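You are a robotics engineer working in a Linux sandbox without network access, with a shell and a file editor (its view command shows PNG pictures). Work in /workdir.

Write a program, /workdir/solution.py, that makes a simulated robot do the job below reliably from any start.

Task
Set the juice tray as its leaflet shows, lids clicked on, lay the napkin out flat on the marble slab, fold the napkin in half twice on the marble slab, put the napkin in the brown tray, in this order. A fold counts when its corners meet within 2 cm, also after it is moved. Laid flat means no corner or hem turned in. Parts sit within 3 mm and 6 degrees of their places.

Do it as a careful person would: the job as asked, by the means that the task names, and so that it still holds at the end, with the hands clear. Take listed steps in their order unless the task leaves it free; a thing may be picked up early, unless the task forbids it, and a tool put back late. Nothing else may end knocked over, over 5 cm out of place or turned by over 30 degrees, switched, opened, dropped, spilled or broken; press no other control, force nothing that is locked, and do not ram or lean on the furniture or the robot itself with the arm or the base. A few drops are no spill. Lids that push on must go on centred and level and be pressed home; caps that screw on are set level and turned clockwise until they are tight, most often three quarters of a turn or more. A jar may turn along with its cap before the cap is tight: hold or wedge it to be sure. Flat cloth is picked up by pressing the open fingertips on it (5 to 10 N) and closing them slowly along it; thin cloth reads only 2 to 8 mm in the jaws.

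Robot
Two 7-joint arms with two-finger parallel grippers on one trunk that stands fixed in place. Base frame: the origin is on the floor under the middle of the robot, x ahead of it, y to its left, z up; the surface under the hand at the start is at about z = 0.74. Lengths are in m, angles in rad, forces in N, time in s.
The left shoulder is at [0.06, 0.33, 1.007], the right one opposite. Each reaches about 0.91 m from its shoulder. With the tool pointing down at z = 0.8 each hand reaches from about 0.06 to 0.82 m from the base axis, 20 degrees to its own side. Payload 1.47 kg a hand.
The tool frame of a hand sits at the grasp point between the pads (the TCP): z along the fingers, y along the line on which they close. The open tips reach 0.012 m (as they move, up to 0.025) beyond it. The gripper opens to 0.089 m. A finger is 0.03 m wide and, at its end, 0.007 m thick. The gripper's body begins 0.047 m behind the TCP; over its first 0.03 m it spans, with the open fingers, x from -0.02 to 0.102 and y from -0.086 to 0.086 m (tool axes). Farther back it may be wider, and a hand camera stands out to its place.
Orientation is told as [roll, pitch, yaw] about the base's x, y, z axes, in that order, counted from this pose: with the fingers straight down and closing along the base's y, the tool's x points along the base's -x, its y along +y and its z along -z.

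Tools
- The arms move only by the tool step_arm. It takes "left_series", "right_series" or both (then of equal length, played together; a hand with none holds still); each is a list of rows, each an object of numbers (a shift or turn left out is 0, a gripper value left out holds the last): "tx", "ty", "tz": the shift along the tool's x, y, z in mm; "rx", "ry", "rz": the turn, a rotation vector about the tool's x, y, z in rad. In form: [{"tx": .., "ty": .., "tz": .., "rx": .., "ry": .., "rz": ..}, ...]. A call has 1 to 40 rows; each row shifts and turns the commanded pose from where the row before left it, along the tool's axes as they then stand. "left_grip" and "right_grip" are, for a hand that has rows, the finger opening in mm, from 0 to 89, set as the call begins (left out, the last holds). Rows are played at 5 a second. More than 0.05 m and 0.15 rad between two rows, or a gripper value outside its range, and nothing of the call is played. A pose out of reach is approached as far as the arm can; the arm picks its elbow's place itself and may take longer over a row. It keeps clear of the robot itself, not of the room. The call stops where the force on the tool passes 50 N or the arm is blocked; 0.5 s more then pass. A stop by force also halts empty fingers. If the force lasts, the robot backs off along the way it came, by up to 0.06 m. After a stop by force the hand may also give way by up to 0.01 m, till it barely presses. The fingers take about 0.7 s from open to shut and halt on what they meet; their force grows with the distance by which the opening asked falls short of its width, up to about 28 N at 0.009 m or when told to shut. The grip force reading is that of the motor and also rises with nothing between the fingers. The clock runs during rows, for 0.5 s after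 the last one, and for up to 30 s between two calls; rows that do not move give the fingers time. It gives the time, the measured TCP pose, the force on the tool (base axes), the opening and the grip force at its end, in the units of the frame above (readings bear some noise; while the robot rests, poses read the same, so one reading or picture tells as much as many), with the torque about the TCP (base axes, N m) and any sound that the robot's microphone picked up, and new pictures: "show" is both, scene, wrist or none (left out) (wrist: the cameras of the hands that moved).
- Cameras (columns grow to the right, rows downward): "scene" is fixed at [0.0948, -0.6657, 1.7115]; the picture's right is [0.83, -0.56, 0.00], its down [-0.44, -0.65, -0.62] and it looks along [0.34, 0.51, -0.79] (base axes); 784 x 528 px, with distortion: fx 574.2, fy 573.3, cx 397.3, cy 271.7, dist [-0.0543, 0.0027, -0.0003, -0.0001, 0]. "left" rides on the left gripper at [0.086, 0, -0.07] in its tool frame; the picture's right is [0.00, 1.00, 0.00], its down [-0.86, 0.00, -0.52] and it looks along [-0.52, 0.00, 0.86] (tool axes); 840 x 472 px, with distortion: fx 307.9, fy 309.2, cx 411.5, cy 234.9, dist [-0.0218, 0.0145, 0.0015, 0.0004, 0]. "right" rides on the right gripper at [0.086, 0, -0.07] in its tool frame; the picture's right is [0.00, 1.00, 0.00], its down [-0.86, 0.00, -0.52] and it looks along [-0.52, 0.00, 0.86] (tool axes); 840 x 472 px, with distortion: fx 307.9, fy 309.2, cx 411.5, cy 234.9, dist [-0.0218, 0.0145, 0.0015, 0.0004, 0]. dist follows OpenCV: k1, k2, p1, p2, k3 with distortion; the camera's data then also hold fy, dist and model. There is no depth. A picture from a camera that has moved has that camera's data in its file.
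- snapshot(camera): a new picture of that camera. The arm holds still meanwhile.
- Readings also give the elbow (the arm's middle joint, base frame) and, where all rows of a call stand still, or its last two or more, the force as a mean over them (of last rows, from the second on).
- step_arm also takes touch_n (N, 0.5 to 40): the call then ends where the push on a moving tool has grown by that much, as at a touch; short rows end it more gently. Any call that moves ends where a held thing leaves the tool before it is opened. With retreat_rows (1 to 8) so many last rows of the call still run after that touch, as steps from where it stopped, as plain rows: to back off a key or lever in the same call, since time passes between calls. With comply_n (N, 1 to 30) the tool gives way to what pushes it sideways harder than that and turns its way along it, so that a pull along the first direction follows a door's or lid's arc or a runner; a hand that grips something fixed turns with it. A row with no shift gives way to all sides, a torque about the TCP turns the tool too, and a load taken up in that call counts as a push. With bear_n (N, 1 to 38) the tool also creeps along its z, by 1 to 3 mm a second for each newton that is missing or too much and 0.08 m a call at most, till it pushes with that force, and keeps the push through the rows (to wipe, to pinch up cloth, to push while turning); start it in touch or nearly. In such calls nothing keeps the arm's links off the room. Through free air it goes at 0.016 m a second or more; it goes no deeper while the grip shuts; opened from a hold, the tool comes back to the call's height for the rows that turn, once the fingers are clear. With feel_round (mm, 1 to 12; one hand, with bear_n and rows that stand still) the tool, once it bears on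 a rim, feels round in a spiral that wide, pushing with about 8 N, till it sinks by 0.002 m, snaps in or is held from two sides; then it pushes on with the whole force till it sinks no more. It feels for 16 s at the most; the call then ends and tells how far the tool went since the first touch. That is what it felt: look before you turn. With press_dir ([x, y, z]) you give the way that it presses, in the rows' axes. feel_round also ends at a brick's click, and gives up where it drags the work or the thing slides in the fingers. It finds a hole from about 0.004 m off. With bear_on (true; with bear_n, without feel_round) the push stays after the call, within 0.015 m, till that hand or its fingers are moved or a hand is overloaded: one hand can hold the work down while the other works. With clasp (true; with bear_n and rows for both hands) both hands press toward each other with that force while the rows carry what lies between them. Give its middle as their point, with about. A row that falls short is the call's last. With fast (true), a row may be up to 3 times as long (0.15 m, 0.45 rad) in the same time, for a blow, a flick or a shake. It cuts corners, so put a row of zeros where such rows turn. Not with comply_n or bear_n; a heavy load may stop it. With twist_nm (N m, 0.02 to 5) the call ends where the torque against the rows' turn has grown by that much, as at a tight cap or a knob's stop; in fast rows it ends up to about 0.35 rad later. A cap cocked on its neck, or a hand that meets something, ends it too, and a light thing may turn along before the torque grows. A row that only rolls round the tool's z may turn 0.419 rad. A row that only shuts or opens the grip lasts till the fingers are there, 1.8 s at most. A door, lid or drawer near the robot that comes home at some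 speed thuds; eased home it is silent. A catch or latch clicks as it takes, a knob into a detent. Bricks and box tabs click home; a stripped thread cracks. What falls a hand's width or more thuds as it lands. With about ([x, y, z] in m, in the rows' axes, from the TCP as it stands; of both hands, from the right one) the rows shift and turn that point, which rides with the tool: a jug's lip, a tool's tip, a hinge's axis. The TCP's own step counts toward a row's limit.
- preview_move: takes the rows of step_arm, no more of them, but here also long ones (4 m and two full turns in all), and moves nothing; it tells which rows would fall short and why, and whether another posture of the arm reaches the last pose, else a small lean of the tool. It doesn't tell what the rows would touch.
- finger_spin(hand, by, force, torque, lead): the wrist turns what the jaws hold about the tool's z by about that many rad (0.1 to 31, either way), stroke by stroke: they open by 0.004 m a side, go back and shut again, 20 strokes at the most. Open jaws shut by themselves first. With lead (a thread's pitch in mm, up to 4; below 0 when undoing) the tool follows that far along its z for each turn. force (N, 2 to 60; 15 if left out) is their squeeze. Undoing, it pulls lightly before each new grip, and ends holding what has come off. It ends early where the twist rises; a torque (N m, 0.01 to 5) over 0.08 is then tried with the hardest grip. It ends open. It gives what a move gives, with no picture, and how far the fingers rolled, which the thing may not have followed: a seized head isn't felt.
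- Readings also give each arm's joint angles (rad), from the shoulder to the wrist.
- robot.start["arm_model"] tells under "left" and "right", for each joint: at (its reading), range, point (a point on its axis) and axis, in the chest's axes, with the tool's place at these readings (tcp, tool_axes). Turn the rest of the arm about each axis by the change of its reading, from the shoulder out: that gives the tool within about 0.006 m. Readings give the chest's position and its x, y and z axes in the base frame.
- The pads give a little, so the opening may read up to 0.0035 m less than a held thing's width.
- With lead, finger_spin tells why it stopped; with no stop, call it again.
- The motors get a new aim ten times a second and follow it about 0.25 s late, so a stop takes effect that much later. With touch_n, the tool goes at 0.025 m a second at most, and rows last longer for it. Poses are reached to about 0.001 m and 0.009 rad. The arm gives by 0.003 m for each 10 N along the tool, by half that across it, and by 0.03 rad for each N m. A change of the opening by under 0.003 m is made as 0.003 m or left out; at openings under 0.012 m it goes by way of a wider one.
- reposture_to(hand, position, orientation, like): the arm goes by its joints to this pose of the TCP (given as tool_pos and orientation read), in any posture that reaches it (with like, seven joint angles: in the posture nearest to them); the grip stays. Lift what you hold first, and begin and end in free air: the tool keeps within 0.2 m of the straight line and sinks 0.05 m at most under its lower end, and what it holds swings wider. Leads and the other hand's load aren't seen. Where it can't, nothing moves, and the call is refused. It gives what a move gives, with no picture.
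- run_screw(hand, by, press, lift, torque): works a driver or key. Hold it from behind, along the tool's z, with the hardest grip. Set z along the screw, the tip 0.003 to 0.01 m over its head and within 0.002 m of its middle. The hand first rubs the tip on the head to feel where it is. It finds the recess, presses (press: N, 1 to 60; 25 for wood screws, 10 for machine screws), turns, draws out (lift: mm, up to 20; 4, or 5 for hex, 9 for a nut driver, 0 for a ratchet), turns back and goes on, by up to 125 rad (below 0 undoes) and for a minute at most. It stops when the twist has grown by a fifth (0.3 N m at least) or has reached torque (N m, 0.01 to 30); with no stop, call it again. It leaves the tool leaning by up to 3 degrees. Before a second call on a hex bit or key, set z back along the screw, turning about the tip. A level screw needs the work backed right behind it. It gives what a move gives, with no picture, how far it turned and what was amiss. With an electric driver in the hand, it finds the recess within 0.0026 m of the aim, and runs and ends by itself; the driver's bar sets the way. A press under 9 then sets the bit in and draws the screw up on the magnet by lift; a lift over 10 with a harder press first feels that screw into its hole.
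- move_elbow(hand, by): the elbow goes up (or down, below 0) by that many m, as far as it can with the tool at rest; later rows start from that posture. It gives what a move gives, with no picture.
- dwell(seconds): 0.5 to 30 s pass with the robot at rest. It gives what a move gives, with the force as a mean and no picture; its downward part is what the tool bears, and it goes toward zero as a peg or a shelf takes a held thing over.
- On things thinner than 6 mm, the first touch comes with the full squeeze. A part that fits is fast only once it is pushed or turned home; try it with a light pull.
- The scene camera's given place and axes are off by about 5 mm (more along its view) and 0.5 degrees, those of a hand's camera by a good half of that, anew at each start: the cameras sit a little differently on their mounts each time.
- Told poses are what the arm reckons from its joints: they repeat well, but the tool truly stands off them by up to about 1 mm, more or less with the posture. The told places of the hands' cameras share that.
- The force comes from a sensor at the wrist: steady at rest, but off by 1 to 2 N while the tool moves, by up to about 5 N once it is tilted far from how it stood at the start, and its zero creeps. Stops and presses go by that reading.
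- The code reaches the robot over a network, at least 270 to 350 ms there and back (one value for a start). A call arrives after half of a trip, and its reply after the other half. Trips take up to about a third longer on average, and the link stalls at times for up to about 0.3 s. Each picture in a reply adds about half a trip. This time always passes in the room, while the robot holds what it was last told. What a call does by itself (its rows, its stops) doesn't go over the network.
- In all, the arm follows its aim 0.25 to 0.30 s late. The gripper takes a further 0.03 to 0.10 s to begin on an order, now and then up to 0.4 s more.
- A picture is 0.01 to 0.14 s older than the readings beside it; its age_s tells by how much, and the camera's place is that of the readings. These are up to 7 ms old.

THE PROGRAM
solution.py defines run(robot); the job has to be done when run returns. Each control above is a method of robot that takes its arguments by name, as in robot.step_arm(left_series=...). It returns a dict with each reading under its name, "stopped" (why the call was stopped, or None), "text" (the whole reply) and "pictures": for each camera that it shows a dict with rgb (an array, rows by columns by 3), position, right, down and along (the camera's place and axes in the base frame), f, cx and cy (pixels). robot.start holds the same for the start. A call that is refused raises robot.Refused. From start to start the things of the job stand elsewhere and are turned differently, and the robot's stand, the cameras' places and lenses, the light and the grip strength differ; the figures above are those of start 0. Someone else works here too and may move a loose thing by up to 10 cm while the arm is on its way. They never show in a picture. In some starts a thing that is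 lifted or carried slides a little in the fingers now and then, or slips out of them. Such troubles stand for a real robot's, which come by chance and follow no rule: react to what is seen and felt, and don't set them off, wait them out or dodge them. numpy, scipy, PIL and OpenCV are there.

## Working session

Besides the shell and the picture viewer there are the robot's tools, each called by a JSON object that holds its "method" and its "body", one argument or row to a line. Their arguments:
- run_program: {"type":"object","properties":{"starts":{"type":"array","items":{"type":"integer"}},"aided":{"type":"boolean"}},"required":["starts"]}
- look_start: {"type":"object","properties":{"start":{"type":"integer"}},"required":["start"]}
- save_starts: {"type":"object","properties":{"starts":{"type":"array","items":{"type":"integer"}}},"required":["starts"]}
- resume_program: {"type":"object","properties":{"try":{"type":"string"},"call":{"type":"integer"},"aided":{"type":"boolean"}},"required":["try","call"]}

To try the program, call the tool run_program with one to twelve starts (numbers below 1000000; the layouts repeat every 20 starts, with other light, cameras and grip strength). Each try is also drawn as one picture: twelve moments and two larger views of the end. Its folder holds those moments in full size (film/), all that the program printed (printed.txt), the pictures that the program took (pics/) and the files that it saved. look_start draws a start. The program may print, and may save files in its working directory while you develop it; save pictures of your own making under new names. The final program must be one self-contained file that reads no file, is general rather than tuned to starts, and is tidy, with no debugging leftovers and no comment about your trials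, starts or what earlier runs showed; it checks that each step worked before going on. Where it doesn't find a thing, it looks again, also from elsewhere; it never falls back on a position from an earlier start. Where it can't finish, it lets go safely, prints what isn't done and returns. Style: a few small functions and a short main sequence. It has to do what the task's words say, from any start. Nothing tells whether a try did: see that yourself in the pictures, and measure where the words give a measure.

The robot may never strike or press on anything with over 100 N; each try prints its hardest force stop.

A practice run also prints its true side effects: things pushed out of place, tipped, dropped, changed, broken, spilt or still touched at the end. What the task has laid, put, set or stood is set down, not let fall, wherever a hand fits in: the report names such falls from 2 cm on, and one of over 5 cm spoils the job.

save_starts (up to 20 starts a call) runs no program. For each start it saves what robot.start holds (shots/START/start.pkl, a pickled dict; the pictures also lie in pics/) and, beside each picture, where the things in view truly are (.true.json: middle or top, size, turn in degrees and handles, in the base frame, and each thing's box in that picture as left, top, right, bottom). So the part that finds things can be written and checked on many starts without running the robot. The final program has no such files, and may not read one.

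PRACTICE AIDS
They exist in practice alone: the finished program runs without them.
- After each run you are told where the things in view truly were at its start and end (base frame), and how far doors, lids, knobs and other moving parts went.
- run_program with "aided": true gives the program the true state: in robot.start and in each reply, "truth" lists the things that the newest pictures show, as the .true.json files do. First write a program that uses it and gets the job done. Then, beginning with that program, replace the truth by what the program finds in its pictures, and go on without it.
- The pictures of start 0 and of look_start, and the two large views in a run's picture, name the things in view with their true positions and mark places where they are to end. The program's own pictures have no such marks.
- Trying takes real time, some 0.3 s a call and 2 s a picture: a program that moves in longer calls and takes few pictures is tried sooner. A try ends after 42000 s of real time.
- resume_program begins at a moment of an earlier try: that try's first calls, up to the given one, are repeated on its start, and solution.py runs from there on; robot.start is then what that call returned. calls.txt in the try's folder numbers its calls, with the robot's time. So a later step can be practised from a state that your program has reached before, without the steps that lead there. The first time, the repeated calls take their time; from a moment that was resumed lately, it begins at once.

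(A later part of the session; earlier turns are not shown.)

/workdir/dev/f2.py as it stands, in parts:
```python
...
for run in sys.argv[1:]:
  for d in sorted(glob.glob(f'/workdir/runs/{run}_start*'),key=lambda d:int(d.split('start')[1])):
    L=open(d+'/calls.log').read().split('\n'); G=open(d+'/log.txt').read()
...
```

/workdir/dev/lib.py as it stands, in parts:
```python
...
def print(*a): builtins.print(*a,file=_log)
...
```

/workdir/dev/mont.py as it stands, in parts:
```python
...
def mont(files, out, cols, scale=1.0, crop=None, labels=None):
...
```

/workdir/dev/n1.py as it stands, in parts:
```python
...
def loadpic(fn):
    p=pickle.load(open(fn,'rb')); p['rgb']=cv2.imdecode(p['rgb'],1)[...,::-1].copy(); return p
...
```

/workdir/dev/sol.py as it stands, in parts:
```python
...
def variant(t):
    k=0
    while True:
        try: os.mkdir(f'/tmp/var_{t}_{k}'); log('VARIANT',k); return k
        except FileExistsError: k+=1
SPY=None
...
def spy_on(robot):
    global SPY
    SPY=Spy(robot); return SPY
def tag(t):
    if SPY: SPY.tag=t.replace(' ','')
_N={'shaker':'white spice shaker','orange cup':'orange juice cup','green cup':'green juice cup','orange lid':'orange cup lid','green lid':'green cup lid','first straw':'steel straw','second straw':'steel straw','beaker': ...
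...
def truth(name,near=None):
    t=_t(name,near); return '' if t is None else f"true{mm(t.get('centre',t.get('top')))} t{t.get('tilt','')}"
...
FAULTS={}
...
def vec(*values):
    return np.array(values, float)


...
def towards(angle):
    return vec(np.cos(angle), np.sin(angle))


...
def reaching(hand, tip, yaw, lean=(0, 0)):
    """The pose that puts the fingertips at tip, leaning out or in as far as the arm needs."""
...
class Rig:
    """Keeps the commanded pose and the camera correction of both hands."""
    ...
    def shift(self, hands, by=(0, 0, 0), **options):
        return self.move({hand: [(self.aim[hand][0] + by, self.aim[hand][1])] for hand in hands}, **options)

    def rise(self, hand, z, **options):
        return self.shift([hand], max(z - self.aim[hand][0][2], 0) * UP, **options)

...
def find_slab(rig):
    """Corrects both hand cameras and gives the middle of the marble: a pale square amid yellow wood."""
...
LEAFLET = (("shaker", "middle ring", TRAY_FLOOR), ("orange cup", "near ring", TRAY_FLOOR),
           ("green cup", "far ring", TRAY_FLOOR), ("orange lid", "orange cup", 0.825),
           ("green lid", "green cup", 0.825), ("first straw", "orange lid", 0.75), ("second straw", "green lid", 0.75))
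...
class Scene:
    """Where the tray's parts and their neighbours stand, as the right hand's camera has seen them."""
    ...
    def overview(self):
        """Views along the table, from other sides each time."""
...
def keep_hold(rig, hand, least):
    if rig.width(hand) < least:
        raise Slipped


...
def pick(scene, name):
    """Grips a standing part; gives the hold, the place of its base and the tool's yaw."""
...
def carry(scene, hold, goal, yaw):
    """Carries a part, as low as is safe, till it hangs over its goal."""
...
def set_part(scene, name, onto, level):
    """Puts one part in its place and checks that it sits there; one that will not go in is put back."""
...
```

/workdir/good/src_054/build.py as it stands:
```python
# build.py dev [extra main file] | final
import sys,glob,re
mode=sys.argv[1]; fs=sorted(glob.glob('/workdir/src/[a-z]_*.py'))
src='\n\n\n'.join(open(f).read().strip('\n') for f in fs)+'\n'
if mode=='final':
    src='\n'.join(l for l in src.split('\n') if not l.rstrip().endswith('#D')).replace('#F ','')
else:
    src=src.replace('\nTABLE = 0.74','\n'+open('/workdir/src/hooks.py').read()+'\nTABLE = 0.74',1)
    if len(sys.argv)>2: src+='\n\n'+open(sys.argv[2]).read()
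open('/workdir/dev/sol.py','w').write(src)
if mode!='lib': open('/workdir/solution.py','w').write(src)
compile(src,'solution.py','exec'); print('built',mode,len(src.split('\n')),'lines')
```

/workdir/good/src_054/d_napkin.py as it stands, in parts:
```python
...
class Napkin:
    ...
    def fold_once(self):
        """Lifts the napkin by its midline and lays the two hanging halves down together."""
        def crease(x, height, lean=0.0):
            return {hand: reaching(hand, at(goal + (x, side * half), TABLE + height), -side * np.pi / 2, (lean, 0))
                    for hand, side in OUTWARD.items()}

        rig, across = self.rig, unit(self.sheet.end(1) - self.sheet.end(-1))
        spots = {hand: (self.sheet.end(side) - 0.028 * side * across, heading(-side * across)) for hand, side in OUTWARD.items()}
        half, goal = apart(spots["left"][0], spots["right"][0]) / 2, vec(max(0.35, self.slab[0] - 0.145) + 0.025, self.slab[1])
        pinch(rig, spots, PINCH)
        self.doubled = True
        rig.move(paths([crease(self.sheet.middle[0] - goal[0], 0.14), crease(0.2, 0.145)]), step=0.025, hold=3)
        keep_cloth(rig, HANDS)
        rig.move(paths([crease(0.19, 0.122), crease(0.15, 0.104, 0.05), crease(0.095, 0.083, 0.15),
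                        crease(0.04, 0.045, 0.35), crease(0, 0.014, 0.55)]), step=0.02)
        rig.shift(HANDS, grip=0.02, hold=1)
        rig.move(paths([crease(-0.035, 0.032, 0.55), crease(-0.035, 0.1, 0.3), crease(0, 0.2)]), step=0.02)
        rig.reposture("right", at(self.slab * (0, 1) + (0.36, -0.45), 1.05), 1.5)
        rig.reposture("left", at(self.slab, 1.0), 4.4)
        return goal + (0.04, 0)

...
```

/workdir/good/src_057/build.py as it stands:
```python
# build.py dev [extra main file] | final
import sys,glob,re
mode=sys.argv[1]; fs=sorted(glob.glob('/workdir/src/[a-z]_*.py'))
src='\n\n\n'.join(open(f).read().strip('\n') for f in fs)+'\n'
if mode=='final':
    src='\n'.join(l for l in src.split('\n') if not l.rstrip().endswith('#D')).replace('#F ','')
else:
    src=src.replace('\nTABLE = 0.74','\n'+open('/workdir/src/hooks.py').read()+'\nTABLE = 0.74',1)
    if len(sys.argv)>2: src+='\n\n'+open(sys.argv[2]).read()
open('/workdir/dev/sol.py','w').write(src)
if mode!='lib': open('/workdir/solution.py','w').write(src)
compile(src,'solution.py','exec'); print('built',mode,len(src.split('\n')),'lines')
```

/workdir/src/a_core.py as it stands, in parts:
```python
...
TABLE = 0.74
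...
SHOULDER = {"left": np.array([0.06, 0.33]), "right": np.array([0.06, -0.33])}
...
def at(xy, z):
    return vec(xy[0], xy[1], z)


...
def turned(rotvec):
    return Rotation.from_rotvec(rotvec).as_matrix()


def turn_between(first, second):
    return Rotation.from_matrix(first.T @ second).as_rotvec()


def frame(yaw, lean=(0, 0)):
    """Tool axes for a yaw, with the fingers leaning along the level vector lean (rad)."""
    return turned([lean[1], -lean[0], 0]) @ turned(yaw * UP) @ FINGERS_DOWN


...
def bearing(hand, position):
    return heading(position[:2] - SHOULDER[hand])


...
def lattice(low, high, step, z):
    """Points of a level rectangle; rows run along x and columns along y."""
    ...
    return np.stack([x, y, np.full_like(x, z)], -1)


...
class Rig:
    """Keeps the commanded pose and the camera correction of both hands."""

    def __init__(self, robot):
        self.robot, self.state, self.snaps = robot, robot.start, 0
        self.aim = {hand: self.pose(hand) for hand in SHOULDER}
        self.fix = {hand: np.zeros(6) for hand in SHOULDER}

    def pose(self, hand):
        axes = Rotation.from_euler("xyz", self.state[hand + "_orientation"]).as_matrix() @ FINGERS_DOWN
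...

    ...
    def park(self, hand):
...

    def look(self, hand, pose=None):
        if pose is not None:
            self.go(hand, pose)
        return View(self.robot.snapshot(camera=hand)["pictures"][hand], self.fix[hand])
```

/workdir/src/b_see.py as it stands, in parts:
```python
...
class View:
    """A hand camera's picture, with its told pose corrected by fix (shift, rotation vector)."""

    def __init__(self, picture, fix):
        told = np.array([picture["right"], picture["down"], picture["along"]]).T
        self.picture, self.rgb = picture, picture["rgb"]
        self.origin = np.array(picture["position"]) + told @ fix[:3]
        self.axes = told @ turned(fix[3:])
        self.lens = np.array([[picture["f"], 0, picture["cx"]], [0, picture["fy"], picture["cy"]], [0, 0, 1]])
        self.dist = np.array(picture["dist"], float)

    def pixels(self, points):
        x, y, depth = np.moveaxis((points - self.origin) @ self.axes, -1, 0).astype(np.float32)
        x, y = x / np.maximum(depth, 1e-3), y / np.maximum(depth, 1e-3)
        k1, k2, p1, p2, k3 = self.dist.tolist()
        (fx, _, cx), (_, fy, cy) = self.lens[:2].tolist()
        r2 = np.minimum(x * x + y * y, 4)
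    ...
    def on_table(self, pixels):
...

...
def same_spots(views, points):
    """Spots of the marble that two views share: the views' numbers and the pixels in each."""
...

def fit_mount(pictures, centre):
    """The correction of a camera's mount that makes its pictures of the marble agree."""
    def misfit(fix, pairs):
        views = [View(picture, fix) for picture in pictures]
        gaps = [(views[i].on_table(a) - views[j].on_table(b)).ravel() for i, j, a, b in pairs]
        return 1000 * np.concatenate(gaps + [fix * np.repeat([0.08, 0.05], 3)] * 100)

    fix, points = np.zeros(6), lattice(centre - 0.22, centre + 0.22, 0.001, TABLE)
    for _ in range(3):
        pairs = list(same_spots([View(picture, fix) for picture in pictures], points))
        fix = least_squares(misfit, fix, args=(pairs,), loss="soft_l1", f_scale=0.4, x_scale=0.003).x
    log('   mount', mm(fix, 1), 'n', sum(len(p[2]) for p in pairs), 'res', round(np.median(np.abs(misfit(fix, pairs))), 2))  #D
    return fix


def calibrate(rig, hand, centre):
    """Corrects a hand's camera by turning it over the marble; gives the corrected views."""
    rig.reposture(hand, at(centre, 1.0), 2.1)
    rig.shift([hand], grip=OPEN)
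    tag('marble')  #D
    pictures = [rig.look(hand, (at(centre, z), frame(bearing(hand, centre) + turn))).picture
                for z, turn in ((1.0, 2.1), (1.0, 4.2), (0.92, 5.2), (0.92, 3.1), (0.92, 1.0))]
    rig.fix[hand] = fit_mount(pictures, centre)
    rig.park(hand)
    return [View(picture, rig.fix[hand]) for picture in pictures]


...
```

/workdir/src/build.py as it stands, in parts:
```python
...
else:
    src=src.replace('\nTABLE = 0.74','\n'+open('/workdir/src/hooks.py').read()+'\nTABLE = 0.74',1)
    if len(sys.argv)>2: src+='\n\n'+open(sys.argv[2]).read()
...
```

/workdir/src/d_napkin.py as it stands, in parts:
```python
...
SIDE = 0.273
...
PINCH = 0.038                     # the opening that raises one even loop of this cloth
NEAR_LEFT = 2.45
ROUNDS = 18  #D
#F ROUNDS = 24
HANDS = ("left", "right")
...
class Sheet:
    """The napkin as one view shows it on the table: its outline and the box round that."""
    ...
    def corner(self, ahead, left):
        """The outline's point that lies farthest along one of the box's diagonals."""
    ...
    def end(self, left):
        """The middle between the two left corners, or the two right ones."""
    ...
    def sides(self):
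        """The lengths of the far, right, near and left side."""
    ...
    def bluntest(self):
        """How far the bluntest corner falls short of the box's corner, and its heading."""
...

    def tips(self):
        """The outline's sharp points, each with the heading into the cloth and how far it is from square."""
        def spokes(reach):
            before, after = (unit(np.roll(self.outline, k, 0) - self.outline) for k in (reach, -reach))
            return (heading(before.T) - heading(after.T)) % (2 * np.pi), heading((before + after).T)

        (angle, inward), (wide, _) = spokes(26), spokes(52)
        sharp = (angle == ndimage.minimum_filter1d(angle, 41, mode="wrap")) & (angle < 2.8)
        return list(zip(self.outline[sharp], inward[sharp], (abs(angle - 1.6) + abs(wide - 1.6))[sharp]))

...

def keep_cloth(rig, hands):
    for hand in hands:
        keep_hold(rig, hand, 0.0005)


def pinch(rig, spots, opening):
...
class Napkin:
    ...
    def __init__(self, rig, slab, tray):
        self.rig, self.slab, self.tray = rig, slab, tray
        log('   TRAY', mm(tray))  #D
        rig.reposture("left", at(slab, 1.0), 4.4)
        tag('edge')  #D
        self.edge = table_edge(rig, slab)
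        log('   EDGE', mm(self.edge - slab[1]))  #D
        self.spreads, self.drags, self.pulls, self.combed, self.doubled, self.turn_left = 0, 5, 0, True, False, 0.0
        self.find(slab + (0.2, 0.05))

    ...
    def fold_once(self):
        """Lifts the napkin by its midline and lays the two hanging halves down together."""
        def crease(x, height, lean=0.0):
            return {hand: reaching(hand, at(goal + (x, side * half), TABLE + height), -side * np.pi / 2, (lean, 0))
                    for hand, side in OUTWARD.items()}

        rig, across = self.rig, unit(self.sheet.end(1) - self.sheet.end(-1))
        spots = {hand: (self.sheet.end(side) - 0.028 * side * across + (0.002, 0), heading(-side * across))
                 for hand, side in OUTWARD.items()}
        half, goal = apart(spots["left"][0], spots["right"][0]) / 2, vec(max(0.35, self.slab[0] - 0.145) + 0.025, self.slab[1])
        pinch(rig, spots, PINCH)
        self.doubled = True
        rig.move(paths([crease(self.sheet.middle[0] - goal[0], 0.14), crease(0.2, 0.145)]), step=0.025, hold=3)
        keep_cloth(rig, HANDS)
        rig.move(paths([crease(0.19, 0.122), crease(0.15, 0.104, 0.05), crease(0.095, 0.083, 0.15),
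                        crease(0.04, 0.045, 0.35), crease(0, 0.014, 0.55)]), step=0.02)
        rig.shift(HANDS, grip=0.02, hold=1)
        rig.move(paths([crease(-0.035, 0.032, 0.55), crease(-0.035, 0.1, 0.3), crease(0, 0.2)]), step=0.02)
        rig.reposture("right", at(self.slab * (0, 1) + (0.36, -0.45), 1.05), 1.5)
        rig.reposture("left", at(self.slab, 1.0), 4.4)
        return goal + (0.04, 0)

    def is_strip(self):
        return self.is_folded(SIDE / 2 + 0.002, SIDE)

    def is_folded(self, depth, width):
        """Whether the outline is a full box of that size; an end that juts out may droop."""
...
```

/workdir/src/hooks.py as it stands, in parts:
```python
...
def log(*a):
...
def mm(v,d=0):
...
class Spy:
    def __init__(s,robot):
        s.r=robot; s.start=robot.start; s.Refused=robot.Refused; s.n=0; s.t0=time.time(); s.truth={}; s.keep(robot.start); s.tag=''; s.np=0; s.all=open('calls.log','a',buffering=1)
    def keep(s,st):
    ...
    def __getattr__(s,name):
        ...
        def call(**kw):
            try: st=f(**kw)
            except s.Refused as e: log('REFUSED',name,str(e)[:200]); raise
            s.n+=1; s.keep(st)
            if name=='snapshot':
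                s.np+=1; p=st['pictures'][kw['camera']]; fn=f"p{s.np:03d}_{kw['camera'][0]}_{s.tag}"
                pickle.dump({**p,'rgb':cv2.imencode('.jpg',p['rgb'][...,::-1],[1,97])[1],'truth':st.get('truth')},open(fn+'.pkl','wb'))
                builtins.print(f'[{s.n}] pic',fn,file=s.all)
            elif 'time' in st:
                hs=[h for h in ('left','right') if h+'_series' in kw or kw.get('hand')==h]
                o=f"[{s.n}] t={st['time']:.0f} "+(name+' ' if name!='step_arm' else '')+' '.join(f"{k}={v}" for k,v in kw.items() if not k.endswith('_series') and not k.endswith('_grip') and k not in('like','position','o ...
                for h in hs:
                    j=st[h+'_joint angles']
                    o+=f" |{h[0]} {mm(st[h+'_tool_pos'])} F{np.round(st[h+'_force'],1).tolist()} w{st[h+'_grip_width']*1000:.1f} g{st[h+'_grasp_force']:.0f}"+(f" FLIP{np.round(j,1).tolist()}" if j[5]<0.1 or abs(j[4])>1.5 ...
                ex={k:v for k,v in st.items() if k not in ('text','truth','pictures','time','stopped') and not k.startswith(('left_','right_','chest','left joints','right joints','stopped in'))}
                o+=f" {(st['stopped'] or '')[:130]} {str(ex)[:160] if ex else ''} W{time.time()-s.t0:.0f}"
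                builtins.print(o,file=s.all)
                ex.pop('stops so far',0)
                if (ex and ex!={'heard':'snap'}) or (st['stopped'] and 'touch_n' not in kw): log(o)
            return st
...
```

```bash
cd /workdir
python - <<'E'
import re
def sub(fn,a,b):
    s=open(fn).read(); assert s.count(a)==1,(fn,a,s.count(a)); open(fn,'w').write(s.replace(a,b))
sub('src/a_core.py','''"""Keeps the commanded pose and the camera correction of both hands."""''','''"""Keeps the commanded pose of both hands, and how their cameras are mounted."""''')
sub('src/a_core.py','''        self.fix = {hand: np.zeros(6) for hand in SHOULDER}
''','''        self.mount = {}
''')
sub('src/a_core.py','''        return View(self.robot.snapshot(camera=hand)["pictures"][hand], self.fix[hand])''','''        self.state = {**self.state, **self.robot.snapshot(camera=hand)}
        picture, (position, axes) = self.state["pictures"][hand], self.pose(hand)
        told = np.transpose([picture["right"], picture["down"], picture["along"]])
        self.mount.setdefault(hand, np.r_[(picture["position"] - position) @ axes, turn_between(axes, told)])
        return View(picture, (position, axes), self.mount[hand])''')
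sub('src/b_see.py','''    """A hand camera's picture, with its told pose corrected by fix (shift, rotation vector)."""

    def __init__(self, picture, fix):
        told = np.array([picture["right"], picture["down"], picture["along"]]).T
        self.picture, self.rgb = picture, picture["rgb"]
        self.origin = np.array(picture["position"]) + told @ fix[:3]
        self.axes = told @ turned(fix[3:])
''','''    """A hand camera's picture, with the tool's pose and the camera's mount on it (place, rotation vector)."""

    def __init__(self, picture, pose, mount):
        self.picture, self.pose, self.rgb = picture, pose, picture["rgb"]
        self.origin, self.axes = pose[0] + pose[1] @ mount[:3], pose[1] @ turned(mount[3:])
''')
sub('src/b_see.py','''def fit_mount(pictures, centre):
    """The correction of a camera's mount that makes its pictures of the marble agree."""
    def misfit(fix, pairs):
        views = [View(picture, fix) for picture in pictures]
        gaps = [(views[i].on_table(a) - views[j].on_table(b)).ravel() for i, j, a, b in pairs]
        return 1000 * np.concatenate(gaps + [fix * np.repeat([0.08, 0.05], 3)] * 100)

    fix, points = np.zeros(6), lattice(centre - 0.22, centre + 0.22, 0.001, TABLE)
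    for _ in range(3):
        pairs = list(same_spots([View(picture, fix) for picture in pictures], points))
        fix = least_squares(misfit, fix, args=(pairs,), loss="soft_l1", f_scale=0.4, x_scale=0.003).x
    log('   mount', mm(fix, 1), 'n', sum(len(p[2]) for p in pairs), 'res', round(np.median(np.abs(misfit(fix, pairs))), 2))  #D
    return fix
''','''def remounted(views, mount):
    return [View(view.picture, view.pose, mount) for view in views]


def fit_mount(views, told, centre):
    """The camera's mount, near the told one, that makes its views of the marble agree."""
    def misfit(fix, pairs):
        tried = remounted(views, told + fix)
        gaps = [(tried[i].on_table(a) - tried[j].on_table(b)).ravel() for i, j, a, b in pairs]
        return 1000 * np.concatenate(gaps + [fix * np.repeat([0.08, 0.05], 3)] * 100)

    fix, points = np.zeros(6), lattice(centre - 0.22, centre + 0.22, 0.001, TABLE)
    for _ in range(3):
        pairs = list(same_spots(remounted(views, told + fix), points))
        fix = least_squares(misfit, fix, args=(pairs,), loss="soft_l1", f_scale=0.4, x_scale=0.003).x
    log('   mount', mm(fix, 1), 'n', sum(len(p[2]) for p in pairs), 'res', round(np.median(np.abs(misfit(fix, pairs))), 2), 'MOUNT', (told + fix).round(5).tolist())  #D
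    return told + fix
''')
sub('src/b_see.py','''    pictures = [rig.look(hand, (at(centre, z), frame(bearing(hand, centre) + turn))).picture
                for z, turn in ((1.0, 2.1), (1.0, 4.2), (0.92, 5.2), (0.92, 3.1), (0.92, 1.0))]
    rig.fix[hand] = fit_mount(pictures, centre)
    rig.park(hand)
    return [View(picture, rig.fix[hand]) for picture in pictures]''','''    views = [rig.look(hand, (at(centre, z), frame(bearing(hand, centre) + turn)))
             for z, turn in ((1.0, 2.1), (1.0, 4.2), (0.92, 5.2), (0.92, 3.1), (0.92, 1.0))]
    rig.mount[hand] = fit_mount(views, rig.mount[hand], centre)
    rig.park(hand)
    return remounted(views, rig.mount[hand])''')
sub('src/hooks.py',''''truth':st.get('truth')},open''',''''truth':st.get('truth'),'keys':list(st),'tool':(lambda q:(q[kw['camera']+'_tool_pos'],q[kw['camera']+'_orientation']))({**s.last,**st})},open''')
sub('src/hooks.py','''s.n+=1; s.keep(st)''','''s.n+=1; s.keep(st)
            if name!='snapshot': s.last=st''')
sub('src/hooks.py','''s.tag=''; s.np=0;''','''s.tag=''; s.last=robot.start; s.np=0;''')
sub('src/d_napkin.py',''' - 0.028 * side * across + (0.002, 0), ''',''' - 0.028 * side * across, ''')
E
cat dev/n1.py dev/x_g.py dev/mkstate.py; grep -h "slipped out" runs/*/printed.txt | sort | uniq -c; grep -l "slipped out" runs/*/printed.txt | tr '\n' ' '; grep -l "held thing left" runs/*/calls.txt runs/*/calls.log runs/*/log.txt 2>/dev/null | tr '\n' ' '
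```

```text
import sys,glob,pickle,json,os
import sol
from sol import *
from mont import mont
def loadpic(fn):
    p=pickle.load(open(fn,'rb')); p['rgb']=cv2.imdecode(p['rgb'],1)[...,::-1].copy(); return p
def tru(i):
    th={}
    for c in ['scene','left','right']:
        for t in json.load(open(f'/workdir/shots/{i}/pics/000_{c}.true.json'))['things']: th[t['name']]=t
    return th
def marble(run,h='l'): return [View(loadpic(f),np.zeros(6)) for f in sorted(glob.glob(f'/workdir/runs/{run}/*_{h}_marble.pkl'))]
RUNS={int(d.split('start')[1])%20:os.path.basename(d) for d in sorted(glob.glob('/workdir/runs/03[89]*')+glob.glob('/workdir/runs/040*'))}
if __name__=='__main__':
    ims=[];ls=[]
    for k,run in sorted(RUNS.items()):
        th=tru(k); S=np.array(th['marble slab']['top'][:2] if 'top' in th['marble slab'] else th['marble slab']['centre'][:2])
        nap=[t for n,t in th.items() if 'napkin' in n][0]
        if k==0: print(nap)
        vs=marble(run,'l')+marble(run,'r')
        pts=lattice(S+(-0.2,-0.25),S+(0.45,0.3),0.002,TABLE+0.005)
        top=np.nan_to_num(mosaic(vs,pts)).astype(np.uint8)[...,::-1].copy()
        for i,c in enumerate(nap['own_corners']):
            q=((np.array(c[:2])-pts[0,0,:2])/0.002)[::-1]; cv2.circle(top,tuple(q.astype(int)),2,(0,0,255),-1)
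        ims.append(top[::-1,::-1].copy()); ls.append(k)
    mont(ims,'m1.png',5,1.0,labels=ls)
def attempt(n, name, f):
    log('STEP', name)
    try: place = f()
    except Slipped:
        log('   SLIPPED', hold_state(n.rig, HANDS)); place = None
        for hand in HANDS: set_down(n.rig, hand)
    tag(name); n.find(n.slab if place is None else place)

def resume(robot):
    import json
    robot = spy_on(robot); rig = Rig(robot)
    L = open('/workdir/dev/state.json').read(); S = json.loads(L)
    pos = rig.pose('left')[0]
    key = min(S, key=lambda k: np.linalg.norm(np.array(S[k]['pos']) - pos)); s = S[key]
    n = Napkin.__new__(Napkin); n.rig, n.slab, n.tray, n.edge = rig, np.array(s['slab']), np.array(s['tray']), s['edge']
    n.spreads, n.drags, n.pulls, n.combed, n.doubled, n.turn_left = 1, 2, 0, False, False, np.pi; rig.fix = dict(zip(HANDS, map(np.array, s['fix'])))
    tag('start'); n.find(n.slab)
    return n, key

def run(robot):
    n, key = resume(robot)
    for _ in range(5):
        if n.is_flat(): break
        attempt(n, 'lay_flat', n.lay_flat)
# mkstate.py RUN:call ... -> dev/state.json for resumes
import sys,re,json,numpy as np
S={}
for spec in sys.argv[1:]:
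    r,c=spec.split(':'); c=int(c); L=open(f'/workdir/runs/{r}/log.txt').read()
    fix=[np.array(eval(m))/1000 for m in re.findall(r'mount (\[.*?\])',L)][-2:]
    slab=np.array(eval(re.findall(r' slab [\d.]+ (\[.*?\])',L)[-1]))/1000
    edge=slab[1]+int(re.findall(r'EDGE (\d+)',L)[0])/1000
    t=re.findall(r'TRAY (\[.*?\])',L); tray=np.array(eval(t[0]))/1000 if t else slab+(0.08,-0.31)
    pos=None
    for l in open(f'/workdir/runs/{r}/calls.log'):
        m=re.match(r'\[(\d+)\].*\|l (\[.*?\])',l)
        if m and int(m[1])<=c: pos=(np.array(eval(m[2]))/1000).tolist()
    S[spec.replace(':','_')]=dict(pos=pos,slab=slab.tolist(),tray=tray.tolist(),edge=edge,fix=[f.tolist() for f in fix])
json.dump(S,open('/workdir/dev/state.json','w')); print({k:(v['pos'],v['slab']) for k,v in S.items()})
      3 The green lid slipped out of the fingers.
      1 The shaker slipped out of the fingers.
runs/055_start71/printed.txt runs/059_start74/printed.txt runs/059_start83/printed.txt runs/042_start1/calls.log runs/042_start10/calls.log runs/043_start0/calls.log runs/043_start8/calls.log runs/044_start0/calls.log runs/044_start1/calls.log runs/044_start11/calls.log runs/044_start19/calls.log runs/044_start7/calls.log runs/045_start1/calls.log runs/045_start15/calls.log runs/046_start4/calls.log runs/046_start6/calls.log runs/055_start71/calls.log runs/059_start74/calls.log runs/059_start83/calls.log runs/010_start7/log.txt runs/015_start0/log.txt runs/015_start8/log.txt runs/018_start7/log.txt runs/038_start0/log.txt runs/039_start4/log.txt runs/042_start1/log.txt runs/042_start10/log.txt runs/043_start0/log.txt runs/043_start8/log.txt runs/044_start0/log.txt runs/044_start1/log.txt runs/044_start11/log.txt runs/044_start19/log.txt runs/044_start7/log.txt runs/045_start1/log.txt runs/045_start15/log.txt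 runs/046_start4/log.txt runs/046_start6/log.txt runs/055_start71/log.txt runs/059_start74/log.txt runs/059_start83/log.txt 
```

```bash
cd /workdir; python - <<'E'
def sub(fn,a,b):
    s=open(fn).read(); assert s.count(a)==1,(fn,a,s.count(a)); open(fn,'w').write(s.replace(a,b))
sub('src/d_napkin.py','''def keep_cloth(rig, hands):
    for hand in hands:
        keep_hold(rig, hand, 0.0005)''','''def keep_cloth(rig, hands, least=0.0005):
    for hand in hands:
        keep_hold(rig, hand, least)''')
sub('src/d_napkin.py','''        pinch(rig, spots, PINCH)
        self.doubled = True
''','''        self.drags, self.folds = 0, self.folds + 1
        pinch(rig, spots, PINCH)
        keep_cloth(rig, HANDS, EVEN_LOOP if self.folds % 4 else 0)
        self.doubled = True
''')
sub('src/d_napkin.py','''NEAR_LEFT = 2.45''','''EVEN_LOOP = 0.00175               # the jaws read less when they hold only one flank of that loop
NEAR_LEFT = 2.45''')
sub('src/d_napkin.py','''        self.spreads, self.drags, self.pulls, self.combed, self.doubled, self.turn_left = 0, 5, 0, True, False, 0.0
''','''        self.spreads, self.drags, self.pulls, self.folds = 0, 5, 0, 0
        self.combed, self.doubled, self.turn_left = True, False, 0.0
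''')
sub('src/d_napkin.py','ROUNDS = 18  #D\n#F ROUNDS = 24','ROUNDS = 30  #D\n#F ROUNDS = 40')
sub('dev/n1.py','def tru(i):','''_View=sol.View
def View(p,fix=None):
    told=np.array([p['right'],p['down'],p['along']]).T
    return _View(p,(np.array(p['position']),told),np.zeros(6) if fix is None else np.array(fix))
def tru(i):''')
E
python src/build.py lib; cd dev; cat > wr.py <<'E'
from n1 import *
for run in sys.argv[1].split(','):
  for d in sorted(glob.glob(f'/workdir/runs/{run}_start*'),key=lambda d:int(d.split('start')[1])):
    for fn in sorted(glob.glob(d+f'/*_l_{sys.argv[2]}.pkl')):
        p=loadpic(fn); v=View(p); s=Sheet(v,v.origin[:2]); s=Sheet(v,s.middle)
        if not 0.2<s.share<0.6: continue
        m=ndimage.binary_erosion(s.blueness>0.36,iterations=7); g=np.log(s.top[...,2]).astype(np.float32)
        G=ndimage.gaussian_gradient_magnitude(g,1.5)[m]*1000
        c=np.array([t for t in p['truth'] if t['name']=='napkin'][0]['own_corners']); D=sorted(np.linalg.norm(c[i]-c[j]) for i in range(4) for j in range(i))
        print(d.split('/')[-1][2:].replace('_start','_'),'gap',mm(D[1] if s.share>0.35 else D[5]),'grad',np.percentile(G,[50,95,99]).round(0),'blunt',mm(s.bluntest()[0]),'fill %.3f'%(s.share*SIDE**2/s.size.prod()),mm(s.sides()))
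E
python wr.py 053,055,059 fold_once
```

```text
built lib 1299 lines
3_40 gap 16 grad [ 5. 13. 20.] blunt 9 fill 0.952 [278,127,271,118]
3_41 gap 8 grad [ 5. 14. 19.] blunt 8 fill 0.956 [264,130,273,131]
3_42 gap 7 grad [ 5. 14. 21.] blunt 7 fill 0.958 [268,130,278,132]
3_43 gap 8 grad [ 5. 15. 20.] blunt 6 fill 0.970 [262,126,266,127]
3_44 gap 14 grad [ 4. 14. 21.] blunt 8 fill 0.964 [267,127,276,128]
3_45 gap 9 grad [ 4. 11. 15.] blunt 6 fill 0.964 [270,132,277,134]
3_46 gap 9 grad [ 5. 14. 18.] blunt 7 fill 0.961 [272,126,275,130]
3_47 gap 6 grad [ 4. 10. 15.] blunt 7 fill 0.966 [267,129,274,132]
3_48 gap 7 grad [ 6. 14. 17.] blunt 6 fill 0.963 [270,132,281,136]
3_49 gap 9 grad [ 4. 14. 20.] blunt 7 fill 0.967 [271,126,274,132]
3_50 gap 8 grad [ 3.  9. 14.] blunt 6 fill 0.960 [267,130,274,131]
3_51 gap 16 grad [ 4. 15. 24.] blunt 7 fill 0.958 [268,134,277,132]
5_66 gap 5 grad [ 4. 11. 15.] blunt 6 fill 0.966 [267,130,276,133]
5_67 gap 7 grad [ 6. 16. 22.] blunt 6 fill 0.964 [270,132,274,132]
5_68 gap 6 grad [ 5. 17. 24.] blunt 7 fill 0.963 [267,129,269,128]
5_69 gap 9 grad [ 6. 34. 52.] blunt 13 fill 0.928 [273,128,269,134]
5_70 gap 5 grad [ 4. 10. 18.] blunt 4 fill 0.977 [270,131,271,132]
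9_72 gap 6 grad [ 5. 13. 18.] blunt 6 fill 0.968 [272,133,280,134]
9_73 gap 27 grad [ 9. 40. 66.] blunt 10 fill 0.957 [270,121,266,130]
9_75 gap 9 grad [ 6. 17. 35.] blunt 7 fill 0.958 [269,121,260,128]
9_76 gap 27 grad [ 7. 24. 36.] blunt 16 fill 0.932 [265,119,267,129]
9_77 gap 5 grad [ 5. 13. 17.] blunt 6 fill 0.966 [274,134,282,134]
9_78 gap 7 grad [ 6. 17. 23.] blunt 5 fill 0.964 [269,131,275,132]
9_79 gap 4 grad [ 4. 12. 17.] blunt 7 fill 0.968 [268,127,269,132]
9_80 gap 5 grad [ 6. 16. 27.] blunt 6 fill 0.977 [269,132,268,131]
9_81 gap 27 grad [ 8. 41. 87.] blunt 14 fill 0.929 [292,115,278,116]
9_81 gap 37 grad [ 19.  61. 108.] blunt 13 fill 0.943 [267,126,268,122]
9_82 gap 4 grad [ 5. 11. 13.] blunt 7 fill 0.966 [269,133,276,133]
```

```bash
cd /workdir; python - <<'E'
def sub(fn,a,b):
    s=open(fn).read(); assert s.count(a)==1,(fn,a,s.count(a)); open(fn,'w').write(s.replace(a,b))
sub('src/d_napkin.py','''    def tips(self):''','''    def is_neat(self):
        """Whether the cloth shows no strong wrinkles and no notch at a corner."""
        inside = ndimage.binary_erosion(self.blueness > 0.36, iterations=7)
        shading = ndimage.gaussian_gradient_magnitude(np.log(self.top[..., 2]), 1.5)
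        return np.percentile(shading[inside], 95) < 0.037 and self.bluntest()[0] < 0.0145

    def tips(self):''')
sub('src/d_napkin.py','''        return self.is_folded(SIDE / 2 + 0.002, SIDE)
''','''        return self.is_folded(SIDE / 2 + 0.002, SIDE) and (self.sheet.end(1)[1] > self.edge - 0.015 or self.sheet.is_neat())
''')
E
python src/build.py lib; grep -h FELL runs/058*/log.txt; cd dev; cat > fl.py <<'E'
from n1 import *
ims=[];ls=[]
for d in sorted(glob.glob('/workdir/runs/058*')):
    fs=sorted(glob.glob(d+'/*fell*.pkl'))
    for fn in fs[1::3]:
        p=loadpic(fn); ims.append(p['rgb'][:330,170:650,::-1].copy()); ls.append(d[-1]+fn.split('fell')[1][:-4])
for fn in (sorted(glob.glob('/workdir/runs/059_start74/*search*.pkl'))[1],sorted(glob.glob('/workdir/runs/055_start71/*search*.pkl'))[-2]):
    p=loadpic(fn); ims.append(p['rgb'][:330,170:650,::-1].copy()); ls.append(fn[-25:])
mont(ims,'m1.png',4,0.8,labels=ls)
E
python fl.py
```

```text
built lib 1305 lines
FELL orange lid [424,-144] true[-81,-276,18] t142
FELL green lid [463,-167] true[474,-192,769] t16
FELL shaker [466,-239] true[470,-109,15] t90
FELL green cup [481,-56] true[480,-114,779] t75
FELL orange lid [497,-188] true[534,-191,775] t90
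FELL green lid [511,-168] true[469,-127,764] t37
FELL shaker [563,-239] true[649,-265,757] t85
FELL green cup [546,-168] true[606,-194,782] t85
FELL orange lid [414,-206] true[436,-248,763] t152
FELL green lid [387,-240] true[237,-215,754] t0
FELL shaker [481,-280] true[461,-276,764] t82
FELL green cup [524,-199] true[509,-106,771] t87
FELL orange lid [330,-242] true[250,-198,754] t180
FELL green lid [326,-281] true[329,-297,886] t36
FELL shaker [457,-332] true[487,-423,767] t0
FELL green cup [419,-214] true[209,-42,782] t0
```

View /workdir/dev/m1.png

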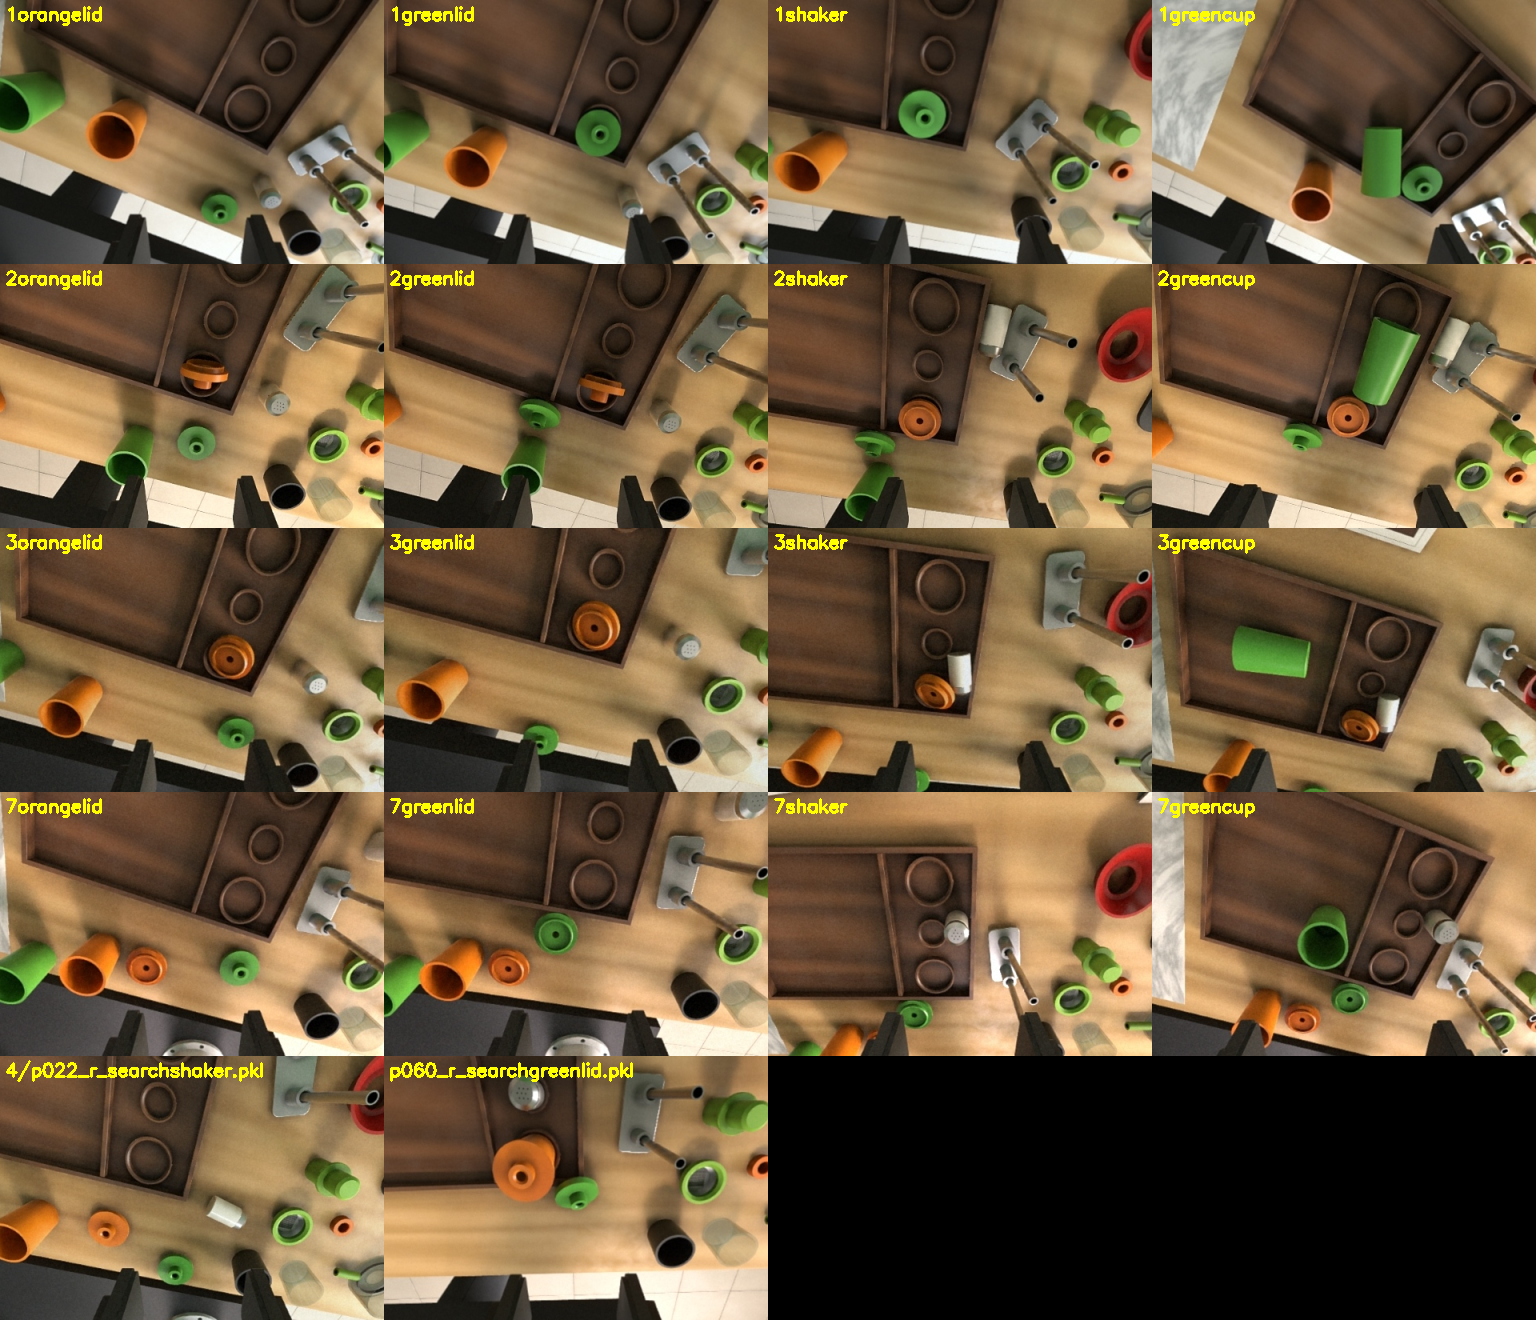

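```bash
cd /workdir
cat > dev/x_d2.py <<'E'
def run(robot):
    robot = spy_on(robot); rig = Rig(robot); k = variant('d60'); r = np.random.default_rng(k)
    scene = Scene(rig, find_slab(rig)); log('SLAB', mm(scene.slab))
    for step in LEAFLET[:3]: set_part(scene, *step)
    for name, onto, level in (LEAFLET[i] for i in (5, 6, 3, 4)):
        try:
            goal = at(scene.places[{'orange lid': 'orange cup', 'green lid': 'green cup'}.get(onto, onto)], level)
            hold, base, yaw = pick(scene, name)
            FAULTS[name] = [(1, 'drop', r.uniform(0.1, 0.8))]
            try: carry(scene, hold, goal, yaw)
            except Slipped: pass
            rig.shift(['right'], grip=0.03, hold=3)
            centre = rig.pose('right')[0][:2]; scene.places.pop(name); scene.set.append(name)
            rig.rise('right', 1.0); tag('fell' + name)
            for y in bearing("right", centre) + vec(1.1, np.pi, 5.2): rig.look("right", reaching("right", at(centre - 0.02 * towards(y), 0.98), y))
            log('FELL', name, mm(centre), [(mm(t['centre']), t.get('tilt')) for t in SPY.truth[_N[name]]])
        except (Trouble, Slipped): log(traceback.format_exc()[-200:])
    scene.overview()
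E
python src/build.py dev dev/x_d2.py
```

```text
built dev 1325 lines
```

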